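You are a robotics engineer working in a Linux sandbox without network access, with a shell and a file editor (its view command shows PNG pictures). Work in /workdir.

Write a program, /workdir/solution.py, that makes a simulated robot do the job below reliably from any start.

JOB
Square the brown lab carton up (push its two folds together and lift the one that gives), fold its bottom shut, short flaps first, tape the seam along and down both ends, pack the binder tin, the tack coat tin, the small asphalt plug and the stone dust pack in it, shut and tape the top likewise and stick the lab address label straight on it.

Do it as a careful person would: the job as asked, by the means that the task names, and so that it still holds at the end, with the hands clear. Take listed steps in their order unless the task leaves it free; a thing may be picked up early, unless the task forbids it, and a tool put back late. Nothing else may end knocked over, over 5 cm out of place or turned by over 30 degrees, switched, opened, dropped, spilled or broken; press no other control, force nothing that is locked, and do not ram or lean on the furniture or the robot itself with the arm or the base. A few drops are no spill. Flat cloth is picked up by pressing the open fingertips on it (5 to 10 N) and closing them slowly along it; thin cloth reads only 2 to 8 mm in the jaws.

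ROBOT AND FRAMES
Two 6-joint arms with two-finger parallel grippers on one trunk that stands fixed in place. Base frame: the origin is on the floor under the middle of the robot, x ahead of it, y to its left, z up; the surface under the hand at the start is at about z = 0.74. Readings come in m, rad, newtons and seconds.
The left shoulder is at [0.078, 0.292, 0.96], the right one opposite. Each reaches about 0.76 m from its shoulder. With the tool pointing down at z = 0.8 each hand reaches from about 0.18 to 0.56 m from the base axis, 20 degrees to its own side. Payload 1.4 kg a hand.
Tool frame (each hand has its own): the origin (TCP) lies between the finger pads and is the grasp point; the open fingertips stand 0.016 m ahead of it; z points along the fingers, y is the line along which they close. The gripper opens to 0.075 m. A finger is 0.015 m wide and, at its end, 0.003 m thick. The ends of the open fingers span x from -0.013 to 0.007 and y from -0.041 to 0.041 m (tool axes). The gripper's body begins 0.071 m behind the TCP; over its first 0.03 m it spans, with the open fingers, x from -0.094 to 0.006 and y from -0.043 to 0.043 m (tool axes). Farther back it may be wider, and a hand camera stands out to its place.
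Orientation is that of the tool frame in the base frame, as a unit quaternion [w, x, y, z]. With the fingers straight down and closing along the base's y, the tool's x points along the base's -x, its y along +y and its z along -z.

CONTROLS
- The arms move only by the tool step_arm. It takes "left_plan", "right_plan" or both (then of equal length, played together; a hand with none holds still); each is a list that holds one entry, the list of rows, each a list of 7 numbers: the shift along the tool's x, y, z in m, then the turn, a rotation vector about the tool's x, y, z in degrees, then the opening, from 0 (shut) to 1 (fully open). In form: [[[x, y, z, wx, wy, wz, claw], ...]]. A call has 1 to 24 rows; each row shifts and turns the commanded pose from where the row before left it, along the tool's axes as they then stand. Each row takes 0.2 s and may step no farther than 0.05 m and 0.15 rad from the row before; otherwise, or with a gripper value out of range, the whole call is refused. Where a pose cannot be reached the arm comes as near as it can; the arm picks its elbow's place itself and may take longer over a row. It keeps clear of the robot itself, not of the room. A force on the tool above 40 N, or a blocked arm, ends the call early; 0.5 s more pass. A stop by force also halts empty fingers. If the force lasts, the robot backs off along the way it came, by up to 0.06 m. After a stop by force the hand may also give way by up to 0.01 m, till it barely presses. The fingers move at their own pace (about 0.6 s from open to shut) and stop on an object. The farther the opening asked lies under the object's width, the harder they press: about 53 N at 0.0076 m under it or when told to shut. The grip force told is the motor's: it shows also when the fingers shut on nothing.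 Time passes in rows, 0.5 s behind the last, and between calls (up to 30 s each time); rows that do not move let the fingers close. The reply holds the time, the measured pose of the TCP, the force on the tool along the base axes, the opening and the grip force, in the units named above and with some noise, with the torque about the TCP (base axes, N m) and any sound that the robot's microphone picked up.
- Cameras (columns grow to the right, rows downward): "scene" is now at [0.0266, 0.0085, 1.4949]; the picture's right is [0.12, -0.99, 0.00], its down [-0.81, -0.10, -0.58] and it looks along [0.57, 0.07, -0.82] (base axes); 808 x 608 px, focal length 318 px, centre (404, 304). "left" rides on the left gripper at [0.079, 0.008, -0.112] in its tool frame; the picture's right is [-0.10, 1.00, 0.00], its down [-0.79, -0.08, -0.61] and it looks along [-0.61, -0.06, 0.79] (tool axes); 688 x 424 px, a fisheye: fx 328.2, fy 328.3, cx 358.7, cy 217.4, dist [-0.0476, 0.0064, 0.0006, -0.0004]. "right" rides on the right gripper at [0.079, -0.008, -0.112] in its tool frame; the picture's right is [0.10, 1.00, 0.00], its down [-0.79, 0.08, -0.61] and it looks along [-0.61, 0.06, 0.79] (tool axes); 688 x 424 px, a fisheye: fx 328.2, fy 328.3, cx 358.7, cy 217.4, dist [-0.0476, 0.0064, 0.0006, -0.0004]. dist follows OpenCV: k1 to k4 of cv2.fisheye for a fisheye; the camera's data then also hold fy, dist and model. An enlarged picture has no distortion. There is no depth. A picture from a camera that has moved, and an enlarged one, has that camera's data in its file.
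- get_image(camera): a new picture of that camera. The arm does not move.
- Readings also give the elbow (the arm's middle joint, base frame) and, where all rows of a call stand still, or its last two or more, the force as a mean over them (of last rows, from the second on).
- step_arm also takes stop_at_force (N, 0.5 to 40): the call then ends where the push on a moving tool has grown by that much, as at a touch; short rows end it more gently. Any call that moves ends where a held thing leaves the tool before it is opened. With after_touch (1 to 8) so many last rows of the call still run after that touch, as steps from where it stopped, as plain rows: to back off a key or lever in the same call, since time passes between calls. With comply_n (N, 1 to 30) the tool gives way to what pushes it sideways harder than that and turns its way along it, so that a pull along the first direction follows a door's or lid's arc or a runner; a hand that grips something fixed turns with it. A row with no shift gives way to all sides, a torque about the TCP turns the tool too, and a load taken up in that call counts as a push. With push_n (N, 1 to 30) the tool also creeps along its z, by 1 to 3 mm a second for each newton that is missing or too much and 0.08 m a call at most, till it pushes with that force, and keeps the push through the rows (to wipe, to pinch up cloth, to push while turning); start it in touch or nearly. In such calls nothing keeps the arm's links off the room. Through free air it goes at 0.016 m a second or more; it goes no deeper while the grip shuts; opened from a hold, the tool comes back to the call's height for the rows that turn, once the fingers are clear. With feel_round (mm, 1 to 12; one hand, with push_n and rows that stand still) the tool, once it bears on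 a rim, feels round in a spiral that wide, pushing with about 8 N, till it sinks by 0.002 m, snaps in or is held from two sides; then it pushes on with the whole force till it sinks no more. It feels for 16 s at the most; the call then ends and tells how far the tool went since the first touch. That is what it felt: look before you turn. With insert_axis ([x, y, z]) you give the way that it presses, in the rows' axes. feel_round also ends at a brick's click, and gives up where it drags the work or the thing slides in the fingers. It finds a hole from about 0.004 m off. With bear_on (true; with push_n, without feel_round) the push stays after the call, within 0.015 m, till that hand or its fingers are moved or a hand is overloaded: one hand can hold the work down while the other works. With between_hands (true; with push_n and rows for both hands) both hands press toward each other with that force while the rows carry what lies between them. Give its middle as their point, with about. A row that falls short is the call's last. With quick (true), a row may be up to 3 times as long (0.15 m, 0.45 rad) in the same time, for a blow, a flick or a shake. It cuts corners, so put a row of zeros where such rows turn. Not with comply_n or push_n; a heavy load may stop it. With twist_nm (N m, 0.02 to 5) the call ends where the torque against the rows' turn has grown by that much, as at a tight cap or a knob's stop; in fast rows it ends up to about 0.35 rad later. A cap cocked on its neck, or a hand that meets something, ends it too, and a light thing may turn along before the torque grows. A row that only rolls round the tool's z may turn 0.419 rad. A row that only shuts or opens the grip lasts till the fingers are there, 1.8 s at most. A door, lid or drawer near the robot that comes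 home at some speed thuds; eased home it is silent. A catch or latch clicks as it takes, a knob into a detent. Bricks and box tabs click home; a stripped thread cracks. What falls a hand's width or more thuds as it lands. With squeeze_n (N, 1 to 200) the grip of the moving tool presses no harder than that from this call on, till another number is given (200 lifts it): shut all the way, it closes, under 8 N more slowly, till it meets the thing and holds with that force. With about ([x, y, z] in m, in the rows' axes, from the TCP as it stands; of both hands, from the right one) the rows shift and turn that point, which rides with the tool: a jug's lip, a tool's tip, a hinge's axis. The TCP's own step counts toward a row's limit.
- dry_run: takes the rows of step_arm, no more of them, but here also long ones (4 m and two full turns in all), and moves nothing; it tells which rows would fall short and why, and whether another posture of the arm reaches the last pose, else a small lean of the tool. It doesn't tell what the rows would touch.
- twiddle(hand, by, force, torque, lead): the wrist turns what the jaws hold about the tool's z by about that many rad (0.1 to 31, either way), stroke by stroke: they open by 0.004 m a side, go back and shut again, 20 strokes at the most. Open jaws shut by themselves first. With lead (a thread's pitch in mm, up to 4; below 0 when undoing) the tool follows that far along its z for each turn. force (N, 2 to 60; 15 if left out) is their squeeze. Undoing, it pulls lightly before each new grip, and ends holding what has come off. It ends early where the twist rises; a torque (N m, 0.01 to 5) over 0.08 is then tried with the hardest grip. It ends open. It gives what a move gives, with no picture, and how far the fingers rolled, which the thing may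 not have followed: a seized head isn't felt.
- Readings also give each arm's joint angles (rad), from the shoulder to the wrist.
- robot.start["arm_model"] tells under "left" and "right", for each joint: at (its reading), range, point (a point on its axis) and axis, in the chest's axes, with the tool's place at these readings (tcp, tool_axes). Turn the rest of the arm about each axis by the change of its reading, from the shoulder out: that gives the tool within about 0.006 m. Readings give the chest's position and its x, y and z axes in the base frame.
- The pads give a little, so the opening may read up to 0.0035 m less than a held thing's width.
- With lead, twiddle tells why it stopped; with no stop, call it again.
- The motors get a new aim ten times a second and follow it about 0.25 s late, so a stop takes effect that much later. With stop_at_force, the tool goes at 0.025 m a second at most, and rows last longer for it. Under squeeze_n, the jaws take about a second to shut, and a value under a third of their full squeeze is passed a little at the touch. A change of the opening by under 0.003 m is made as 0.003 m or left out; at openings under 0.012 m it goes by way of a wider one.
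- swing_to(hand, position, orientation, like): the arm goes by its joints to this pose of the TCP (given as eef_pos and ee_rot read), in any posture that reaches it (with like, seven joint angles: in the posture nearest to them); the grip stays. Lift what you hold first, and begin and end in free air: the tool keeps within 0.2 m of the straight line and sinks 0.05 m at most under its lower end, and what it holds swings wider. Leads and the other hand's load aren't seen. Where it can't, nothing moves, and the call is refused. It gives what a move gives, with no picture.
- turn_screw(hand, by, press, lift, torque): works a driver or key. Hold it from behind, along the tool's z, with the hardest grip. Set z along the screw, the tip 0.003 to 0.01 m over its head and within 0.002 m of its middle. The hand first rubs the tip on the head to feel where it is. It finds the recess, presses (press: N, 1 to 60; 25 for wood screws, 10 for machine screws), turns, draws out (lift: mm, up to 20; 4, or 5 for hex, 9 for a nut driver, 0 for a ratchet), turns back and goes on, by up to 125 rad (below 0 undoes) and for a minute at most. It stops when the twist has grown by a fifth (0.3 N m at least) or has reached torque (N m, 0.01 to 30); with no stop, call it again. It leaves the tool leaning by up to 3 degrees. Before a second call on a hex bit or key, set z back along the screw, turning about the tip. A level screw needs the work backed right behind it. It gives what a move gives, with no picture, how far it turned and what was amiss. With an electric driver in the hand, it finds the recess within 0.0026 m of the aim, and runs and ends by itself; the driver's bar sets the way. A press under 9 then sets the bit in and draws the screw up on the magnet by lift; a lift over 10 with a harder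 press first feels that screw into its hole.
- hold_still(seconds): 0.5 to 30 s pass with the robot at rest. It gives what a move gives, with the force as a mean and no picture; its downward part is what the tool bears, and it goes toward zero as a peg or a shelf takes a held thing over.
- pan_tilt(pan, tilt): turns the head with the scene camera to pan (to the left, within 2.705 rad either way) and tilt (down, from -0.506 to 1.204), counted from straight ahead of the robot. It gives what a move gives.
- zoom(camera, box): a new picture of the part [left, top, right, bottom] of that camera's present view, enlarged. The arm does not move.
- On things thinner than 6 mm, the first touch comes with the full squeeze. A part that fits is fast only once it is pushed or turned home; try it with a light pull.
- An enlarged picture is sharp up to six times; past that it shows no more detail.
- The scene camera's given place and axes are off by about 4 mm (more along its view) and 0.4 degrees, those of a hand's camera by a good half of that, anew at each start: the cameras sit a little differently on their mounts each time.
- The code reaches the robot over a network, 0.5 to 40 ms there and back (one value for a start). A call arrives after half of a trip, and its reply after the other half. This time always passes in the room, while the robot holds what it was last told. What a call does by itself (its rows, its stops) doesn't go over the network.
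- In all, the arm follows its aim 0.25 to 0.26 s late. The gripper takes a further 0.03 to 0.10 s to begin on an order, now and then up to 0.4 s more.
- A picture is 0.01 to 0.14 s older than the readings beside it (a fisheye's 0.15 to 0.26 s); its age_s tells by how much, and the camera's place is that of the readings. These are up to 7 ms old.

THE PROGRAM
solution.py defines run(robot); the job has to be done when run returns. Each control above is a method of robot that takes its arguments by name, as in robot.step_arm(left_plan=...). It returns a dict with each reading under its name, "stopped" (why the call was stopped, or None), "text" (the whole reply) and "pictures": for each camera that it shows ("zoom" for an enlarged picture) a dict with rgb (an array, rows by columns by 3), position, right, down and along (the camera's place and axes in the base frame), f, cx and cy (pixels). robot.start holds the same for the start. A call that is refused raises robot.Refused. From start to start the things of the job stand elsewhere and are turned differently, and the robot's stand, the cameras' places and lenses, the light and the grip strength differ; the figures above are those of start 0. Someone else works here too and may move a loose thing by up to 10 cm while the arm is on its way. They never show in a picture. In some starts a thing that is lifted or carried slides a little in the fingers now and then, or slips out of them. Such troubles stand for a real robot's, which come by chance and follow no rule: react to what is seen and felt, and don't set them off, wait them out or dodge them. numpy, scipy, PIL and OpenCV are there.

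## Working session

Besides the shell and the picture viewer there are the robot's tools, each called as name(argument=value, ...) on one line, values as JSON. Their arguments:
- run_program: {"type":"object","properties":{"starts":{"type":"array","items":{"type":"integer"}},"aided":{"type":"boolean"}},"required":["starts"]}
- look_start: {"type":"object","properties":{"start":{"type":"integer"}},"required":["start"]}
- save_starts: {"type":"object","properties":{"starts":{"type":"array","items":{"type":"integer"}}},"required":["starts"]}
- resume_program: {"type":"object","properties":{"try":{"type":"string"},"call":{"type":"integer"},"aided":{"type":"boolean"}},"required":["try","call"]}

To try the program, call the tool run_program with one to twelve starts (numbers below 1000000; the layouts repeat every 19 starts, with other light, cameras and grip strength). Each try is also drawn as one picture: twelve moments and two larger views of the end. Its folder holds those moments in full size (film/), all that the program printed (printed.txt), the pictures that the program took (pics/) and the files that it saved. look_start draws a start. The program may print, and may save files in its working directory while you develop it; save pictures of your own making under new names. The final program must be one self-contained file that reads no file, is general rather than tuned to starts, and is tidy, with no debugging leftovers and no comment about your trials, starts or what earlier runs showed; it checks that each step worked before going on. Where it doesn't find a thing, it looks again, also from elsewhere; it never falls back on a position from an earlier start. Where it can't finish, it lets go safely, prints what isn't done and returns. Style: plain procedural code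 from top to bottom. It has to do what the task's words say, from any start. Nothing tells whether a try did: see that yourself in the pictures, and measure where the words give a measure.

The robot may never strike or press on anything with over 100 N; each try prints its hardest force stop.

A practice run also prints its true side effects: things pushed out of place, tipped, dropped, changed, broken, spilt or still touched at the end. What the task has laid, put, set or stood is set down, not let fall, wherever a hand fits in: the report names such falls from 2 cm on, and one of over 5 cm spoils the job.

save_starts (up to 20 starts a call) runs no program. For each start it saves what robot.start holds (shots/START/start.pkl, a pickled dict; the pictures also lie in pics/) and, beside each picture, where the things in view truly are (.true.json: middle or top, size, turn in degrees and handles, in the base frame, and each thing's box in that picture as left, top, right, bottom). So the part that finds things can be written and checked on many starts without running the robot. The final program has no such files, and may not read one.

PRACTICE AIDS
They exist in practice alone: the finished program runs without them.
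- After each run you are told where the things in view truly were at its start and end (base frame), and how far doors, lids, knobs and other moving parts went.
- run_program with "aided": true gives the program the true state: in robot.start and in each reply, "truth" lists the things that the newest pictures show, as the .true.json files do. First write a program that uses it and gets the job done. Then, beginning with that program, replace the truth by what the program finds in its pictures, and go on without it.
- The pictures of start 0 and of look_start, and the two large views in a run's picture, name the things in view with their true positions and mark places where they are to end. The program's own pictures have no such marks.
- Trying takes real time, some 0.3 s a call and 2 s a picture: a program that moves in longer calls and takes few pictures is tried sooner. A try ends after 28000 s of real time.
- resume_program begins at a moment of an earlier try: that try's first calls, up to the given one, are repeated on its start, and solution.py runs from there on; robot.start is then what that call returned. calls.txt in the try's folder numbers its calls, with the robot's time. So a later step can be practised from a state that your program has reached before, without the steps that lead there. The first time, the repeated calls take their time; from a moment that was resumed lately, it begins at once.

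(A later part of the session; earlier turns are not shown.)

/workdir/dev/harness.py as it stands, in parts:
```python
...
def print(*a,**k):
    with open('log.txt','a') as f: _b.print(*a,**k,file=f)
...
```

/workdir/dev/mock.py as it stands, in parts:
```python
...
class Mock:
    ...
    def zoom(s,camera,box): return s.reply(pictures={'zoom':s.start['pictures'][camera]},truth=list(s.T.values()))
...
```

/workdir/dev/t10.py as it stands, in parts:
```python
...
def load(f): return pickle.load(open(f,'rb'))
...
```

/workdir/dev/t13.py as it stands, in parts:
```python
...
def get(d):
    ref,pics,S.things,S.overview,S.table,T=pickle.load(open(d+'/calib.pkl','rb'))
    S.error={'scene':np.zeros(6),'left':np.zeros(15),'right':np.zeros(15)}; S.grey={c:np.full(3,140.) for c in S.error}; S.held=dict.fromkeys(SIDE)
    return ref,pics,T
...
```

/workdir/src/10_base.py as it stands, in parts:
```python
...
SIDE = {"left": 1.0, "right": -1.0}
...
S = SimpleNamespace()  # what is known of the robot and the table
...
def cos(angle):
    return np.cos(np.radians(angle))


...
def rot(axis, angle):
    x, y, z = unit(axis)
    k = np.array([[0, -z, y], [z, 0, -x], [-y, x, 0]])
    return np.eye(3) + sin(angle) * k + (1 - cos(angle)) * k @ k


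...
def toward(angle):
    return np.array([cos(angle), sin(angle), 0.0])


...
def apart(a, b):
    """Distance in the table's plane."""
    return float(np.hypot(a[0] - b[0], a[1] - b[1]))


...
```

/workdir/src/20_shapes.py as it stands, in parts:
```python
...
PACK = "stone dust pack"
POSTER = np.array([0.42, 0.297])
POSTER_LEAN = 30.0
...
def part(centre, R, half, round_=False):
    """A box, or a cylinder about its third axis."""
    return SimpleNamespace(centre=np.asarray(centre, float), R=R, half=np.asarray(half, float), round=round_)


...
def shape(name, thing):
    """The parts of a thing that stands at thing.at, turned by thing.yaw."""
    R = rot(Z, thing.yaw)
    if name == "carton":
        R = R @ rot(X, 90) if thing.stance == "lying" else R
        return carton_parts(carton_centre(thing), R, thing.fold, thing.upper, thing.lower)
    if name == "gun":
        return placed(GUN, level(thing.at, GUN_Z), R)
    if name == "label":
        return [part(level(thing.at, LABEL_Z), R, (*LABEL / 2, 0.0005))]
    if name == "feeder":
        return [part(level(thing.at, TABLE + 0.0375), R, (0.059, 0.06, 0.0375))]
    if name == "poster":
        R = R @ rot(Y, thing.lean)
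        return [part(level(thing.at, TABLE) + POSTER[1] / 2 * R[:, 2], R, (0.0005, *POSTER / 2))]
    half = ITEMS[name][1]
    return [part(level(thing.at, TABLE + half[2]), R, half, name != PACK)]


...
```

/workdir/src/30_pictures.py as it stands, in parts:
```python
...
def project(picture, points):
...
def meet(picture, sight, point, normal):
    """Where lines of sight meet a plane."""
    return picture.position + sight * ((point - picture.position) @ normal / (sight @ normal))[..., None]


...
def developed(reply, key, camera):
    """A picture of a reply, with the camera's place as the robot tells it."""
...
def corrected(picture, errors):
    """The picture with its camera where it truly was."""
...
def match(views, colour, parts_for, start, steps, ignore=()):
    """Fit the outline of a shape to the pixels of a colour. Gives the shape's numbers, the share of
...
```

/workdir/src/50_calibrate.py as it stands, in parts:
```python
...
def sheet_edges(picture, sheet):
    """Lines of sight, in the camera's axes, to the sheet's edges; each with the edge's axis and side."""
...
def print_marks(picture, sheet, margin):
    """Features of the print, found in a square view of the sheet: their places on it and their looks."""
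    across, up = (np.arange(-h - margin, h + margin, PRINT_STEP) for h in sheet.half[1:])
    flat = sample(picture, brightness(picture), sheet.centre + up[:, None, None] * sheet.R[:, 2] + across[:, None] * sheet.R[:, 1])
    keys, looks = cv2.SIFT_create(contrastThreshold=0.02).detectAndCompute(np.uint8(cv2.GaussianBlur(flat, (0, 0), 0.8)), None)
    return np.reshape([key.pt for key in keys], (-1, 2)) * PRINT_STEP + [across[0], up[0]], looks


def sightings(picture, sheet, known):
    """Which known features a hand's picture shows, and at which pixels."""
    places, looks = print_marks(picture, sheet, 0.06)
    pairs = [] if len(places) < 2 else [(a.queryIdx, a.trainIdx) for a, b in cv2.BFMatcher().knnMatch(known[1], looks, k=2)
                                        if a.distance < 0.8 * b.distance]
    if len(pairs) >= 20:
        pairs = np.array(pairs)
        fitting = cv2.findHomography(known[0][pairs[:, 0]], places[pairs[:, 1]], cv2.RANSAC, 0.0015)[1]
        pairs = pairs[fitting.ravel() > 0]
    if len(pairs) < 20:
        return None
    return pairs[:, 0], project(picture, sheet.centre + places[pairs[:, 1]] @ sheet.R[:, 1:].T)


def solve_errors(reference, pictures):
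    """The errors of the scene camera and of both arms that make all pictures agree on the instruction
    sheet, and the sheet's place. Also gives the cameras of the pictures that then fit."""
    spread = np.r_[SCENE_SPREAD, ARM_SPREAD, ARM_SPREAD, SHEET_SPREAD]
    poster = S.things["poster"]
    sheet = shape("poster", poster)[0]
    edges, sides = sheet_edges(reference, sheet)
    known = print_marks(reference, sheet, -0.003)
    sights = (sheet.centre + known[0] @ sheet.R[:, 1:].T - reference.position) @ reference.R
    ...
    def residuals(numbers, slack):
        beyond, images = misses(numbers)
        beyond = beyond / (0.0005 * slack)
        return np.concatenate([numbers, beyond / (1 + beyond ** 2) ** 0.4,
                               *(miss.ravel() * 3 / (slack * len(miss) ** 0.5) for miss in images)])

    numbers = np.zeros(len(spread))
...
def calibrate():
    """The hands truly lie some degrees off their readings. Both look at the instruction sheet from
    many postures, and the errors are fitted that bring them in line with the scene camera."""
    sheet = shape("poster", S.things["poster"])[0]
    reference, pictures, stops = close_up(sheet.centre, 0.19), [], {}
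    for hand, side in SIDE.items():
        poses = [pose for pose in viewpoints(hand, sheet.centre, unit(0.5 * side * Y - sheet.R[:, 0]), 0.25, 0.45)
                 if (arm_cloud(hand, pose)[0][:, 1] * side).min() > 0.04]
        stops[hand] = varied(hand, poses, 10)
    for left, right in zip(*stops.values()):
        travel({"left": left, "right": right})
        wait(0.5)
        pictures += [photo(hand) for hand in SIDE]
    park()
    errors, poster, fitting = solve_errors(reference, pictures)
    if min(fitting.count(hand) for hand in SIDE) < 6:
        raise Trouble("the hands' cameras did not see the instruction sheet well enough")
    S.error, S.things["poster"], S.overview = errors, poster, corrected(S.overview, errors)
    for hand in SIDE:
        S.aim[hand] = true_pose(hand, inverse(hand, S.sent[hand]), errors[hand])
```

View /tmp/s.png

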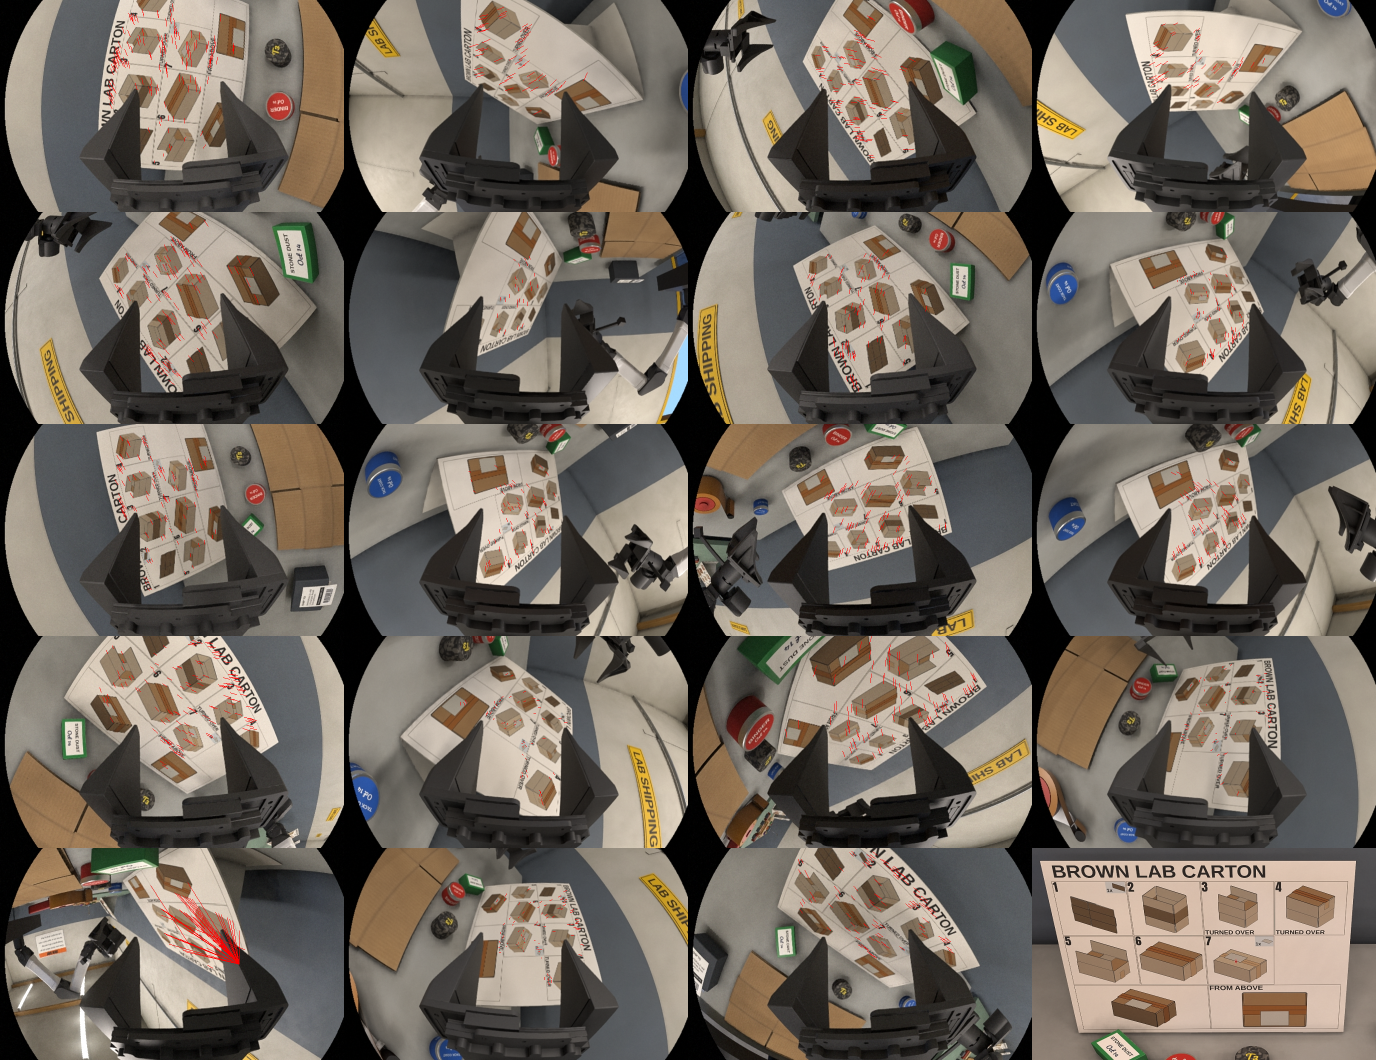

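```bash
cd /workdir; python3 - <<'E'
p='/workdir/src/50_calibrate.py'; s=open(p).read()
old=s[s.index("    pairs = [] if len(places) < 2"):s.index("        fitting = cv2.findHomography")]
s=s.replace(old,'''    matches = cv2.BFMatcher(crossCheck=True).match(known[1], looks) if len(places) else []
    pairs = np.array([(a.queryIdx, a.trainIdx) for a in matches if apart(known[0][a.queryIdx], places[a.trainIdx]) < 0.08])
    if len(pairs) >= 20:
''')
s=s.replace('''        beyond = beyond / (0.0005 * slack)
        return np.concatenate([numbers, beyond / (1 + beyond ** 2) ** 0.4,
                               *(miss.ravel() * 3 / (slack * len(miss) ** 0.5) for miss in images)])
''','''        return np.concatenate([numbers, softened(beyond[:, None] / (0.0005 * slack)),
                               *(softened(miss / (3 * slack)) * 9 / len(miss) ** 0.5 for miss in images)])
''')
s=s.replace('''def solve_errors(''','''def softened(misses):
    """Misses, a row each, with those far above 1 weighed down."""
    return (misses / (1 + (misses ** 2).sum(1, keepdims=True)) ** 0.35).ravel()


def solve_errors(''')
open(p,'w').write(s)
E
cat > /tmp/v.py <<'E'
exec(open('/workdir/dev/t13.py').read().split("if __name__")[0])
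import json
get('runs/073_start21'); out=[]
L={21:(.679,.1,-90),27:(.721,.063,-88),34:(.74,.099,-94),28:(.829,.05,-90),30:(.703,.197,-86),23:(.779,0,-90)}
for d in glob.glob('runs/072_*')+['runs/073_start21']:
    f=sorted(glob.glob(d+'/pics/*zoom.json'))[-1]; j=json.load(open(f)); j['rgb']=np.array(Image.open(f[:-4]+'png'))
    if 'f' not in j: print(j.keys())
    pic=developed({'pictures':{'z':j}},'z','scene'); x,y,a=L[int(d.split('start')[1])]
    def sheet(n):
        R=rot(Z,n[3])@rot(Y,n[4])@rot(X,n[5]); return part(n[:3],R,(0,0.21,n[6]/2))
    n=np.array([*(np.array([x,y])-0.018*toward(a+90)[:2]),0.873,a+90,29,0,0.297])
    for it in range(3):
        e,sides=sheet_edges(pic,sheet(n))
        def res(n):
            pl=sheet(n); rim=meet(pic,e@pic.R.T,pl.centre,pl.R[:,0]); return (((rim-pl.centre)@pl.R)[np.arange(len(rim)),sides[:,0]]*sides[:,1]-pl.half[sides[:,0]])*1000
        n=least_squares(res,n,loss='cauchy',f_scale=0.3).x
    r=res(n); print(d,len(r),(np.abs(r)<0.5).sum(),'dx,dy',((n[:2]-[x,y])@rot(Z,a+90)[:2,:2]*1000).round(1),'z',n[2].round(4),'yaw',(n[3]-a-90).round(2),'lean',n[4].round(2),n[5].round(2),'h',n[6].round(4),'top',(n[2]+n[6]/2*cos(n[4])).round(4))
E
python3 /tmp/v.py
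```

```text
runs/072_start34 37 37 dx,dy [-15.3   0.9] z 0.8731 yaw 0.49 lean 29.8 0.17 h 0.3001 top 1.0033
runs/072_start23 48 38 dx,dy [-82.6   2.5] z 0.7715 yaw 0.11 lean 30.13 0.47 h 0.0687 top 0.8012
runs/072_start27 18 18 dx,dy [459.8   5.3] z 1.7248 yaw 0.36 lean 29.74 -0.24 h 2.2484 top 2.7009
runs/072_start28 13 13 dx,dy [-1013.5  -261.5] z 1.1316 yaw 0.23 lean 30.05 -0.07 h -0.8245 top 0.7748
runs/072_start21 21 21 dx,dy [-565.2  -27.2] z 1.3115 yaw -79.37 lean 17.09 -51.75 h -0.065 top 1.2804
runs/072_start30 39 38 dx,dy [-23.8  -0.2] z 0.8667 yaw -0.01 lean 30.2 0.02 h 0.3001 top 0.9964
runs/073_start21 4 4 dx,dy [-844.9 -214.7] z 1.5731 yaw -59.22 lean 1.9 -47.92 h -0.2123 top 1.467
```

```bash
cd /workdir; sed -i 's/-0.018\*toward(a+90)\[:2\]),0.873,a+90,29,0,0.297\])/-0.02*toward(a+90)[:2]),0.875,a+90,30,0,0.3]); n0=n.copy()/; s/n=least_squares(res,n,loss=.cauchy.,f_scale=0.3).x/n=least_squares(lambda n:np.r_[res(n),(n-n0)*[30,30,30,.3,.3,.3,100]],n,loss="soft_l1",f_scale=0.3,x_scale=[.001,.001,.001,.1,.1,.1,.001]).x/' /tmp/v.py; python3 /tmp/v.py
```

```text
runs/072_start34 37 37 dx,dy [-15.3   0.9] z 0.8731 yaw 0.46 lean 29.82 0.15 h 0.3001 top 1.0033
runs/072_start23 36 36 dx,dy [-24.4   1.9] z 0.8716 yaw 0.06 lean 30.17 0.42 h 0.3002 top 1.0014
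runs/072_start27 34 34 dx,dy [-23.5  -1.7] z 0.879 yaw 0.31 lean 29.78 -0.28 h 0.2999 top 1.0092
runs/072_start28 36 35 dx,dy [-19.4   5.5] z 0.8675 yaw 0.3 lean 30.07 -0.02 h 0.3002 top 0.9974
runs/072_start21 34 33 dx,dy [-20.   8.] z 0.8725 yaw 0.77 lean 29.92 0.4 h 0.3001 top 1.0025
runs/072_start30 40 39 dx,dy [-23.8  -0.2] z 0.8666 yaw 0.01 lean 30.16 0.04 h 0.3001 top 0.9963
runs/073_start21 34 33 dx,dy [-20.   8.] z 0.8725 yaw 0.77 lean 29.95 0.4 h 0.3001 top 1.0025
```

```bash
cd /workdir; sed -i 's/POSTER = np.array(\[0.42, 0.297\])/POSTER = np.array([0.42, 0.3])/; s/return \[part(level(thing.at, TABLE) + POSTER\[1\]/return [part(level(thing.at, TABLE + 0.002) + POSTER[1]/' src/20_shapes.py; sed -i 's/close_up(sheet.centre, 0.19)/close_up(sheet.centre, 0.205)/' src/50_calibrate.py
cat > dev/t14.py <<'E'
exec(open('/workdir/dev/t13.py').read().split("if __name__")[0])
for d in sys.argv[1:]:
    ref,pics,T=get(d); t0=time.time(); errors,poster,good=solve_errors(ref,pics); l=T['leaflet']
    print(d,len(good),'%.1fs'%(time.time()-t0),((shape('poster',poster)[0].centre-l['centre'])@rot(Z,l['yaw']+90)*1000).round(1),round(poster.yaw-l['yaw']-90,2),round(poster.lean,2),errors['scene']*1000)
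    for h in SIDE: print('  ',np.degrees(errors[h][:6]).round(2),(errors[h][6:]*1000).round(1))
    S.error=errors; sheet=shape('poster',poster)[0]; ref2=corrected(ref,errors); known=print_marks(ref2,sheet,-0.003); out=[]
    for pic in pics:
        pic=corrected(pic,errors); f=sightings(pic,sheet,known)
        if f: out.append(np.median(np.hypot(*(f[1]-project(pic,sheet.centre+known[0][f[0]]@sheet.R[:,1:].T)).T)))
    print('  ',np.round(out,1))
E
python3 dev/t14.py runs/073_start21
```

```text
runs/073_start21 20 4.7s [-23.7   4.2  -1.8] 0.12 30.54 [-1.637 -0.25   0.85  -1.814  4.064 -4.174]
   [ 0.84 -0.41  0.01  2.01 -1.02  1.51] [ 6.7  0.4 -1.1 -5.9  0.6  1.6  0.9  3.9 -0.3]
   [ 0.18 -0.43  0.23  2.68 -0.09 -2.37] [10.3  0.7  0.6 -0.1  0.3  3.1  3.6 -0.5 -0.3]
   [1.1 0.7 1.6 0.7 1.4 1.6 1.4 1.5 1.1 1.1 0.9 1.  1.9 1.  1.2 1.9 0.8 1.3 1.2 0.9]
```

```bash
cd /workdir; sed -n 3,16p dev/e20.py; cut -c1-190 runs/069_start9/printed.txt | head -30; cut -c1-140 runs/051*/printed.txt | head -32
```

```text
    begin(robot); fresh()
    c,u,a=box_pose(); u=unit(u*[1,1,0]); v=np.cross(Z,u); N={'left':u,'right':-u}; T=ST['truth']
    H={h:np.array(T['brown lab carton %s bottom flap'%h]['pivot']) for h in N}; print(H)
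    def hp(h,th,r=0.06,off=0.0):
        n=N[h]; e=cs(th)[0]*Z+cs(th)[1]*n; out=-cs(th)[0]*n+cs(th)[1]*Z
        gam=np.clip(40+th*0.15,25,80); R=side_tool(n,-Z,gam)@rot(Z,180)
        return tipto(H[h]+r*e+(0.008+off)*out,R)
    def rep(tag):
        snap(None); g=lambda n: T['brown lab carton '+n]['now']
        print(tag,ST['r']['time'],g('left bottom flap'),g('right bottom flap'),g('left wall'),box_pose()[0],wrist_force('left')[0].round(1),wrist_force('right')[0].round(1),ST['r']['stopped'] or '')
    travel2({h:[hp(h,0,off=0.03)] for h in N},claw=0); rep('pre')
    def arc(a,b): move2({h:[hp(h,t) for t in np.linspace(a,b,int(abs(b-a)/10)+2)[1:]] for h in N},step=0.01)
    move2({h:[hp(h,0)] for h in N},step=0.01); rep(0)
    for a,b in((0,20),(20,45),(45,70),(70,95)): arc(a,b); rep(b)
2 wall 469.5 roller [0.125 0.004 0.078] lam -7 er 0.15 box 0.002 -88.2 [0.6, -0.1, -5.7]  rip, rip
5 top 478.7 roller [ 0.018 -0.     0.067] lam -6 er 0.18 box 0.003 -88.2 [-0.3, -2.7, 3.2]  rip rip, rip
10 top 492.8 roller [-0.053  0.     0.062] lam 32 er 0.02 box 0.002 -88.2 [0.7, -1.6, 4.8]  rip, rip, rip rip
12 top 499.1 roller [-0.106 -0.001  0.064] lam 82 er 0.12 box 0.002 -88.2 [-1.8, -10.0, 2.4]  rip rip
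13 edge 502.1 roller [-0.16   0.002  0.038] lam 78 er 0.04 box 0.004 -87.9 [-1.0, -5.0, -3.4]  
14 off 503.1 roller [-0.157  0.001  0.051] lam 83 er 0.03 box 0.004 -87.9 [-3.7, -17.1, -0.5]  
18 left press 510.9 roller [-0.158  0.001  0.053] lam 84 er 0.03 box 0.008 -88.2 [-1.1, -2.5, -3.5]  
19 below 512.9 roller [-0.154 -0.003  0.025] lam 85 er 0.02 box 0.0 -88.2 [0.8, 3.0, -4.5]  
20 wall 515.6 roller [-0.132 -0.007  0.023] lam 85 er 0.11 box 0.0 -88.2 [2.0, 9.0, -4.8]  rip
21 down 517.8 roller [-0.133 -0.008  0.001] lam 85 er 0.11 box 0.0 -88.2 [-3.6, -5.8, 0.3]  rip
22 away 520.3 roller [-0.169 -0.    -0.006] lam 83 er 0.03 box 0.0 -88.2 [2.7, 8.8, -7.8]  
25 up 530.4 roller [-0.182  0.     0.012] lam 33 er 0.02 box -0.006 -87.3 [0.5, 0.0, -5.0]  
26 up 533.1 roller [-0.174  0.     0.11 ] lam 21 er 0.05 box -0.006 -87.3 [-3.6, -6.9, -8.8]  snap
27 back 537.2 roller [0.263 0.002 0.109] lam 0 er 0.15 box -0.006 -87.3 [1.3, 1.2, -0.6]  
{'centre': [0.431, -0.478, 0.769], 'yaw': 59.0, 'tilt': 0} [ 0.402  -0.1345  0.876 ] -87.28444877676785
lifted (array([ 0.397 , -0.1245,  0.919 ]), array([ 0.0631, -0.9972, -0.0394]), array([-0.02 ,  0.04 , -0.999])) [  8.8534 -23.2079  -0.9827] [-8.3646  5.5759 -1.6031]
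turned (array([ 0.382 , -0.0925,  0.8955]), array([-0.0631, -0.9895,  0.1301]), array([-0.9883,  0.0799,  0.1298]))
[42]  t=571.8 rt=142 | l p=[0.4036 0.0451 0.9065] e=[-14.6  35.  -34.9] er=[10.   1.8 -2.6] F=[9.0, 10.2, -1.5] w=0.0751 | r p=[ 0.3814 -0.2355  0.9279] e=[ -1.1 -14.2 -12.4] er=[-2.5 -1.9  
['inside', 'back wall', 'back top flap'] (array([ 0.3885, -0.086 ,  0.8285]), array([-0.1143, -0.9934,  0.0039]), array([-0.9927,  0.1203, -0.    ]))  rw=88 lw=88 bw=92 lbf=101 rbf=103 fbf=9
lifted (array([ 0.3875, -0.0775,  0.8645]), array([-0.1379, -0.9891, -0.0512]), array([-0.9901,  0.14  ,  0.01  ])) [  7.6856 -25.3797   0.9752] [-7.0738  4.2797 -2.4401]
turned (array([ 0.3755, -0.093 ,  0.867 ]), array([-0.0669, -0.9765,  0.2048]), array([0.1104, 0.2007, 0.9734]))
[51]  t=590.8 rt=160 | l p=[0.407  0.0465 0.8809] e=[-16.1  37.  -35.7] er=[ 9.8  2.  -2.3] F=[-7.0, 10.9, -1.3] w=0.0751 | r p=[ 0.387  -0.2353  0.9045] e=[ -0.4 -14.4 -10.7] er=[-2.4 -2.  
['inside', 'front bottom flap', 'back bottom flap'] (array([ 0.382 , -0.0875,  0.792 ]), array([-0.1342, -0.9909,  0.    ]), array([-0., -0.,  1.]))  rw=88 lw=88 bw=92 lbf=99 rbf=101 fbf=90 
['back wall', 'back bottom flap', 'front top flap', 'back top flap'] (array([ 0.419 , -0.0185,  0.876 ]), array([ 0.0079, -1.    ,  0.    ])
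near 323.9 long -0.0 0.0 90.5 [ 0.419  -0.0185  0.876 ] -89.5 [-0.  -0.1 -0.5] [ 0.3138 -0.0444  1.0369] 
touch 325.2 long 0.0 0.0 90.5 [ 0.419  -0.0185  0.876 ] -89.5 [ 0.  -1.4 -1.2] [ 0.3142 -0.0454  1.0124] 
0 327.2 long 0.1 0.0 90.5 [ 0.419 -0.019  0.876] -89.5 [ 0.2 -2.1 -7.6] [ 0.3146 -0.0448  1.0102] 
15 328.7 long 8.6 0.0 90.5 [ 0.42  -0.019  0.876] -89.5 [  1.2  -2.2 -10.3] [ 0.3307 -0.0434  1.0087] 
30 330.1 long 17.6 0.0 91.2 [ 0.424 -0.019  0.876] -90.0 [  1.7  -2.1 -11. ] [ 0.347  -0.0442  1.006 ] 
45 331.5 long 48.7 0.0 91.2 [ 0.4175 -0.019   0.876 ] -90.2 [-0.1  0.9 -8.6] [ 0.3773 -0.046   0.9813] 
60 332.9 long 68.0 0.0 90.8 [ 0.4225 -0.019   0.876 ] -89.8 [ 1.3  1.  -6.2] [ 0.3803 -0.0412  0.9512] 
75 334.7 long 90.9 0.0 90.8 [ 0.4225 -0.019   0.876 ] -89.8 [ 1.6  0.8 -6. ] [ 0.3881 -0.041   0.9301] 
90 336.1 long 90.9 0.0 90.8 [ 0.422 -0.019  0.876] -89.5 [ 0.5 -1.3 -9.6] [ 0.3905 -0.0456  0.9286] 
held 343.6 long 91.1 0.0 90.7 [ 0.422 -0.019  0.876] -89.5 [ -0.7  -1.4 -16.1] [ 0.3905 -0.0447  0.9265] 
back 349.4 long 53.5 0.0 90.6 [ 0.4215 -0.019   0.876 ] -89.8 [-0.1  1.7  1.2] [0.3717 0.1249 1.0143] 
far 352.2 long 53.5 0.0 90.6 [ 0.4215 -0.019   0.876 ] -89.8 [0.5 0.4 0.2] [ 0.5342 -0.053   1.0363] 
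touch 353.6 long 53.5 0.0 90.6 [ 0.4215 -0.019   0.876 ] -89.8 [ 1.3 -0.6 -0.1] [ 0.5341 -0.054   1.0103] 
0 356.4 long 53.5 0.4 90.6 [ 0.42  -0.019  0.876] -89.5 [ 0.2  0.1 -5.9] [ 0.531  -0.054   1.0043] 
15 358.1 long 53.5 8.8 90.6 [ 0.416 -0.019  0.876] -89.5 [-0.9  1.1 -7.3] [ 0.5143 -0.0541  1.0033] 
30 359.5 long 53.5 14.6 90.6 [ 0.412 -0.019  0.876] -89.5 [-1.7  1.2 -7.7] [ 0.5007 -0.0538  1.0022] 
45 360.9 long 53.5 42.1 90.6 [ 0.417 -0.019  0.876] -89.5 [-0.  -0.5 -7.7] [ 0.472  -0.0542  0.9835] 
60 362.3 long 53.5 60.2 90.8 [ 0.4125 -0.019   0.876 ] -89.8 [-1.1  1.5 -6.4] [ 0.4599 -0.0528  0.9577] 
75 364.1 long 54.5 76.5 90.6 [ 0.411 -0.019  0.876] -89.5 [-0.6  0.4 -7.2] [ 0.4538 -0.0535  0.9441] 
90 365.5 long 60.8 80.7 90.0 [ 0.4095 -0.019   0.876 ] -88.9 [ 1.3 -2.  -9.7] [ 0.4591 -0.0543  0.9387] 
held 373.6 long 53.5 76.3 88.2 [ 0.407  -0.0195  0.876 ] -87.3 [ 0.6 -1.   0.4] [ 0.4617 -0.0571  0.9454] 
back 379.0 long 53.5 45.3 89.6 [ 0.3905 -0.017   0.876 ] -88.0 [ 3.3 -4.4  3.3] [0.4743 0.116  1.0071] 
over 383.2 long 53.4 48.9 87.7 [ 0.386 -0.073  0.876] -89.5 [ 2.1 -2.8  1.8] [0.3821 0.0384 0.9831] 
(0.035, 0) 384.6 long 53.9 63.6 87.7 [ 0.3875 -0.073   0.876 ] -89.3 [ 2.  -3.3  0.1] [0.3807 0.0377 0.9621] 
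(0.03, 10) 386.4 long 69.3 79.3 87.7 [ 0.387 -0.073  0.876] -89.1 [ 1.  -1.6 -5.6] [0.3751 0.0443 0.9428] 
(0.015, 14) 387.8 long 87.5 90.6 87.7 [ 0.3865 -0.073   0.876 ] -88.9 [  0.9  -1.8 -10.6] [0.3728 0.0461 0.9289] 
(0, 16) 389.0 long 90.6 90.6 87.7 [ 0.387 -0.073  0.876] -89.1 [  1.2  -3.  -17.5] [0.3728 0.0462 0.9261] 
(0, 22) 390.2 long 90.6 90.6 87.7 [ 0.3865 -0.073   0.876 ] -88.9 [  0.5  -1.7 -21.6] [0.3689 0.047  0.9202] 
```

```bash
cd /workdir; ls; ls src dev; wc -l src/*; cat src/10_base.py src/20_shapes.py
```

```text
__pycache__
dev
pics
runs
shots
solution.py
src
start0
dev:
__pycache__
base0.py
build.sh
carve.py
e1.py
e10.py
e11.py
e12.py
e13.py
e14.py
e15.py
e16.py
e17.py
e18.py
e19.py
e2.py
e20.py
e21.py
e22.py
e23.py
e24.py
e25.py
e26.py
e27.py
e28.py
e29.py
e3.py
e30.py
e31.py
e32.py
e33.py
e34.py
e35.py
e36.py
e37.py
e38.py
e4.py
e5.py
e6.py
e7.py
e8.py
e9.py
harness.py
kin.py
layouts.py
lib.py
mock.py
mock2.py
mock_stubs.py
rect.py
search_far.py
search_tape.py
sheet.py
t1.py
t10.py
t11.py
t12.py
t13.py
t14.py
t2.py
t3.py
t4.py
t5.py
t6.py
t7.py
t8.py
t9.py
tables.pkl
use.sh
vis.py
vox0.npy
vox1.npy

src:
10_base.py
20_shapes.py
24_room.py
26_motion.py
30_pictures.py
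40_finding.py
50_calibrate.py
90_run.py
  197 src/10_base.py
  133 src/20_shapes.py
  115 src/24_room.py
  152 src/26_motion.py
  177 src/30_pictures.py
  150 src/40_finding.py
  139 src/50_calibrate.py
   17 src/90_run.py
 1080 total
"""Square up the lab carton, tape its bottom, pack it, tape its top and label it.

Lengths are in metres, forces in newtons, joint angles in radians and all other angles in degrees.
A pose is a pair of a position and a rotation matrix. The carton's axes are u (along its seam, to
the robot's right) and v (across the seam, away from the robot).
"""
from itertools import product
from types import SimpleNamespace

import cv2
import numpy as np
from scipy.optimize import least_squares
from scipy.spatial import cKDTree
from scipy.spatial.transform import Rotation

X, Y, Z = np.eye(3)
TABLE = 0.74
SIDE = {"left": 1.0, "right": -1.0}
OTHER = {"left": "right", "right": "left"}
OPEN = 0.075

S = SimpleNamespace()  # what is known of the robot and the table


class Trouble(Exception):
    """A step did not work."""


# ---------------------------------------------------------------- geometry

def unit(v):
    return np.asarray(v, float) / np.linalg.norm(v)


def cos(angle):
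    return np.cos(np.radians(angle))


def sin(angle):
    return np.sin(np.radians(angle))


def cross(a, b):
    return np.array([a[1] * b[2] - a[2] * b[1], a[2] * b[0] - a[0] * b[2], a[0] * b[1] - a[1] * b[0]])


def rot(axis, angle):
    x, y, z = unit(axis)
    k = np.array([[0, -z, y], [z, 0, -x], [-y, x, 0]])
    return np.eye(3) + sin(angle) * k + (1 - cos(angle)) * k @ k


def rotvec(R):
    return Rotation.from_matrix(R).as_rotvec()


def turned(vector):
    return Rotation.from_rotvec(vector).as_matrix()


def heading(v):
    return np.degrees(np.arctan2(v[1], v[0]))


def toward(angle):
    return np.array([cos(angle), sin(angle), 0.0])


def level(p, z):
    return np.array([p[0], p[1], z])


def apart(a, b):
    """Distance in the table's plane."""
    return float(np.hypot(a[0] - b[0], a[1] - b[1]))


def between(a, b, share):
    return a[0] + (b[0] - a[0]) * share, a[1] @ turned(rotvec(a[1].T @ b[1]) * share)


def tool(azimuth=0.0, pitch=0.0, roll=0.0, yaw=0.0):
    """Fingers down with the camera toward the robot, then pitched forward, swung left and rolled."""
    return rot(Z, azimuth) @ rot(Y, -pitch) @ np.diag([-1.0, 1, -1]) @ rot(X, -yaw) @ rot(Z, roll)


def axes(x, z):
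    return np.column_stack([x, cross(z, x), z])


# ---------------------------------------------------------------- the arms' kinematics

LOW = np.array([-2.583, -1.535, 0.035, -1.535, -1.535, -2.059])
HIGH = np.array([2.583, 2.059, 3.054, 1.535, 1.535, 2.059])
UPPER, FORE, FORE_BEND, WRIST, HAND, CRANK = 0.2639, 0.2522, 0.2402, 0.074, 0.1662, 0.044
STIFFNESS = np.array([80, 80, 80, 10, 10, 10.0])  # of the motors, N m per rad
GIVE = np.array([0, 0.0015, 0.0015, 0.012, 0.012, 0.012])  # between motor and link, rad per N m


def base(hand):
    return np.array([0.06, 0.3 * SIDE[hand], 0.96])


def chain(hand, q):
    """The tool's pose, and a point and an axis for each joint."""
    out = np.array([np.cos(q[0]), np.sin(q[0]), 0.0])
    side = np.array([-out[1], out[0], 0.0])
    pitch = q[1] + q[2] + q[3]
    upper, fore, last, below = (out * np.sin(a) + Z * np.cos(a)
                                for a in (q[1], q[1] + q[2] - FORE_BEND, pitch, pitch + np.pi / 2))
    shoulder = base(hand) + 0.02 * out
    elbow = shoulder + UPPER * upper
    wrist = elbow + FORE * fore
    knuckle = wrist + WRIST * last
    z = last * np.cos(q[4]) + side * np.sin(q[4])
    x = below * np.cos(q[5]) + cross(z, below) * np.sin(q[5])
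    return ((knuckle + HAND * z + CRANK * x, axes(x, z)),
            np.array([base(hand), shoulder, elbow, wrist, knuckle, knuckle]),
            np.array([Z, side, side, side, -below, z]))


def forward(hand, q):
    return chain(hand, q)[0]


def inverse(hand, pose):
    """Joint angles for a pose; beyond its reach the arm is left stretched."""
    p, R = pose
    x, z = R[:, 0], R[:, 2]
    knuckle = p - HAND * z - CRANK * x - base(hand)
    azimuth = np.arctan2(knuckle[1], knuckle[0])
    out = np.array([np.cos(azimuth), np.sin(azimuth), 0.0])
    yaw = np.arcsin(np.clip(z[1] * out[0] - z[0] * out[1], -1, 1))
    pitch = (np.arctan2(z @ out, z[2]) + np.pi / 4) % (2 * np.pi) - np.pi / 4
    below = out * np.cos(pitch) - Z * np.sin(pitch)
    roll = np.arctan2(x @ cross(z, below), x @ below)
    a, b = knuckle @ out - 0.02 - WRIST * np.sin(pitch), knuckle[2] - WRIST * np.cos(pitch)
    bend = np.arccos(np.clip((a * a + b * b - UPPER ** 2 - FORE ** 2) / (2 * UPPER * FORE), -1, 1))
    shoulder = np.arctan2(a, b) - np.arctan2(FORE * np.sin(bend), UPPER + FORE * np.cos(bend))
    return np.array([azimuth, shoulder, bend + FORE_BEND, pitch - shoulder - bend - FORE_BEND, yaw, roll])


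def levers(hand, q, point):
    """How a point on the hand moves with each joint, a row per joint."""
    _, origins, pivots = chain(hand, q)
    return np.cross(pivots, point - origins)


def sag(hand, q):
    """How far each link hangs off its motor under the arm's own weight."""
    (p, R), origins, pivots = chain(hand, q)
    centres = np.array([origins[1:3].mean(0), origins[2:4].mean(0), origins[4], p + R @ [-0.03, 0, -0.1]])
    carried = np.array([[1, 1, .35, .65]] * 2 + [[0, 1, .35, .65], [0, 0, .35, .65]] + [[0, 0, 0, .65]] * 2)
    moments = carried @ centres - carried.sum(1)[:, None] * origins
    return -9.81 * GIVE * (pivots[:, 0] * moments[:, 1] - pivots[:, 1] * moments[:, 0])


def true_pose(hand, q, error):
    """Where the tool is when the motors read q, given the six joints' and the base's errors."""
    p, R = forward(hand, q + error[:6] + sag(hand, q))
    return p + error[6:9], R


def motor_angles(hand, pose):
    """What the motors must read for the tool to be truly at a pose."""
    q = inverse(hand, (pose[0] - S.error[hand][6:9], pose[1]))
    return q - S.error[hand][:6] - sag(hand, q)


def freedom(hand, pose):
    """How far the nearest joint is from its limit; below zero the pose is out of reach."""
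    q = inverse(hand, (pose[0] - S.error[hand][6:9], pose[1]))
    stretch = 0.5 * (q[2] - FORE_BEND - 0.15)
    q = q - S.error[hand][:6]
    return min((q - LOW).min(), (HIGH - q).min(), stretch)


def pushing(hand, pose, force, point=None):
    """The aim that makes the soft arm, resting at a pose, push with a force at a point (the fingertips)."""
    point = tip_of(pose) if point is None else point
    q = inverse(hand, pose)
    return forward(hand, q + levers(hand, q, point) @ force * (1 / STIFFNESS + GIVE))


def tip_of(pose):
    return pose[0] + 0.016 * pose[1][:, 2]


def tip_at(point, R, offset=(0, 0, 0)):
    """The pose that puts the fingertips, or a spot beside them in tool axes, at a point."""
    return point - R @ (np.asarray(offset) + 0.016 * Z), R


def moved(pose, shift):
    return pose[0] + shift, pose[1]


# ---------------------------------------------------------------- shapes of the things

ITEMS = {"binder tin": ("red", (0.0275, 0.0275, 0.018)),
         "tack coat tin": ("blue", (0.0275, 0.0275, 0.018)),
         "small asphalt plug": ("dark", (0.0255, 0.0255, 0.019)),
         "stone dust pack": ("green", (0.0375, 0.025, 0.017))}
PACK = "stone dust pack"
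POSTER = np.array([0.42, 0.3])
POSTER_LEAN = 30.0
LABEL = np.array([0.114, 0.076])
LABEL_Z = 0.815
GUN_Z = 0.769
GUN_HUB = np.array([0.036, 0.009, 0.0])
GUN_ROLLER = np.array([0.142, -0.0505, 0.0])
LONG, SHORT, WALL, FLAP, BOARD = 0.25, 0.17, 0.101, 0.086, 0.004


def part(centre, R, half, round_=False):
    """A box, or a cylinder about its third axis."""
    return SimpleNamespace(centre=np.asarray(centre, float), R=R, half=np.asarray(half, float), round=round_)


def placed(parts, p, R):
    return [part(p + R @ a.centre, R @ a.R, a.half, a.round) for a in parts]


BOX_CORNERS = np.array(list(product((-1, 1), repeat=3)), float)
RIM_POINTS = np.array([[cos(a), sin(a), z] for a in range(0, 360, 15) for z in (-1, 1)])


def corners(a):
    return a.centre + ((RIM_POINTS if a.round else BOX_CORNERS) * a.half) @ a.R.T


def stacked(parts):
    return tuple(np.array([getattr(a, field) for a in parts]) for field in ("centre", "R", "half", "round"))


def gaps(stack, points):
    """From each point to the nearest of the stacked parts, below zero inside it."""
    centres, turns, halves, round_ = stack
    d = np.abs((points - centres[:, None]) @ turns)
    d[round_, :, 0], d[round_, :, 1] = np.hypot(d[round_, :, 0], d[round_, :, 1]), 0
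    x, y, z = np.moveaxis(d - halves[:, None], -1, 0)
    deepest = np.maximum(np.maximum(x, y), z)
    return np.where(deepest < 0, deepest, np.sqrt(sum(np.maximum(a, 0) ** 2 for a in (x, y, z)))).min(0)


def skin(parts, spacing=0.02):
    """Points spread over the surfaces of parts."""
    points = []
    for a in parts:
        if a.round:
            points.append(np.vstack([corners(a), a.centre + a.R[:, 2] * a.half[2], a.centre - a.R[:, 2] * a.half[2]]))
        else:
            grid = np.array(list(product(*(np.linspace(-1, 1, int(2 * h / spacing) + 2) for h in a.half))))
            points.append(a.centre + (grid[np.abs(grid).max(1) == 1] * a.half) @ a.R.T)
    return np.vstack(points)


GUN = [part(GUN_HUB, np.eye(3), (0.054, 0.054, 0.026), True),
       part((-0.092, -0.018, 0), np.eye(3), (0.063, 0.011, 0.016)),
       part(GUN_ROLLER, np.eye(3), (0.013, 0.013, 0.026), True),
       part((0.108, -0.022, 0), rot(Z, -40), (0.032, 0.01, 0.026)),
       part((-0.035, 0.015, -0.005), np.eye(3), (0.02, 0.018, 0.02))]


def carton_parts(centre, R, fold=90.0, upper=(0, 0, 0, 0), lower=(0, 0, 0, 0)):
    """Walls and flaps. R holds u, the way across and the way up the tube; the flaps' angles are
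    those of the left, right, near and far one, 0 when open and 90 when shut."""
    slant = toward(fold)
    walls = ((-LONG / 2 * X, slant, SHORT, 1), (LONG / 2 * X, slant, SHORT, -1),
             (-SHORT / 2 * slant, X, LONG, -1), (SHORT / 2 * slant, X, LONG, 1))
    parts = []
    for k, (middle, along, length, sense) in enumerate(walls):
        out = sense * cross(Z, along)
        middle = middle + BOARD / 2 * out
        parts.append(part(middle, axes(along, Z), (length / 2, BOARD / 2, WALL / 2)))
        for up, angles in ((Z, upper), (-Z, lower)):
            way = cos(angles[k]) * up - sin(angles[k]) * out
            hinge = middle + (WALL / 2 - BOARD * (length == SHORT)) * up
            parts.append(part(hinge + FLAP / 2 * way, axes(along, way), (length / 2 - 0.003, BOARD / 2, FLAP / 2)))
    return placed(parts, centre, R)


def carton_centre(thing):
    height = {"lying": BOARD + SHORT / 2 * sin(thing.fold), "on flaps": WALL / 2 + FLAP, "upright": WALL / 2 + 0.002}
    return level(thing.at, TABLE + height[thing.stance])


def shape(name, thing):
    """The parts of a thing that stands at thing.at, turned by thing.yaw."""
    R = rot(Z, thing.yaw)
    if name == "carton":
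        R = R @ rot(X, 90) if thing.stance == "lying" else R
        return carton_parts(carton_centre(thing), R, thing.fold, thing.upper, thing.lower)
    if name == "gun":
        return placed(GUN, level(thing.at, GUN_Z), R)
    if name == "label":
        return [part(level(thing.at, LABEL_Z), R, (*LABEL / 2, 0.0005))]
    if name == "feeder":
        return [part(level(thing.at, TABLE + 0.0375), R, (0.059, 0.06, 0.0375))]
    if name == "poster":
        R = R @ rot(Y, thing.lean)
        return [part(level(thing.at, TABLE + 0.002) + POSTER[1] / 2 * R[:, 2], R, (0.0005, *POSTER / 2))]
    half = ITEMS[name][1]
    return [part(level(thing.at, TABLE + half[2]), R, half, name != PACK)]


def changed(thing, **changes):
    return SimpleNamespace(**{**vars(thing), **changes})


def wedge(sense):
    """Points on one shut finger."""
    rows = [np.linspace([0.007 + 0.009 * s, sense * thick, 0.016 - 0.058 * s],
                        [-0.008 - 0.052 * s, sense * thick, 0.016 - 0.058 * s], 2 + int(3 * s))
            for s in np.linspace(0, 1, 5) for thick in (0, 0.003 + 0.023 * s)]
    return np.vstack(rows + [skin([part((-0.037, sense * 0.014, -0.054), np.eye(3), (0.055, 0.014, 0.008))], 0.03)])


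FINGERS = (wedge(1), wedge(-1))
HAND_BLOCKS = [skin([part(centre, np.eye(3), half)], 0.03) for centre, half in (
    ((-0.038, 0, -0.068), (0.058, 0.045, 0.012)), ((-0.055, 0, -0.108), (0.045, 0.035, 0.028)),
    ((-0.043, 0, -0.168), (0.043, 0.042, 0.032)), ((0.085, 0, -0.12), (0.015, 0.02, 0.015)),
    ((0.035, 0, -0.12), (0.035, 0.005, 0.005)))]


def hand_blocks(width):
    """The hand as clouds of points in tool axes, each one convex."""
    return [FINGERS[0] + width / 2 * Y, FINGERS[1] - width / 2 * Y] + HAND_BLOCKS
```

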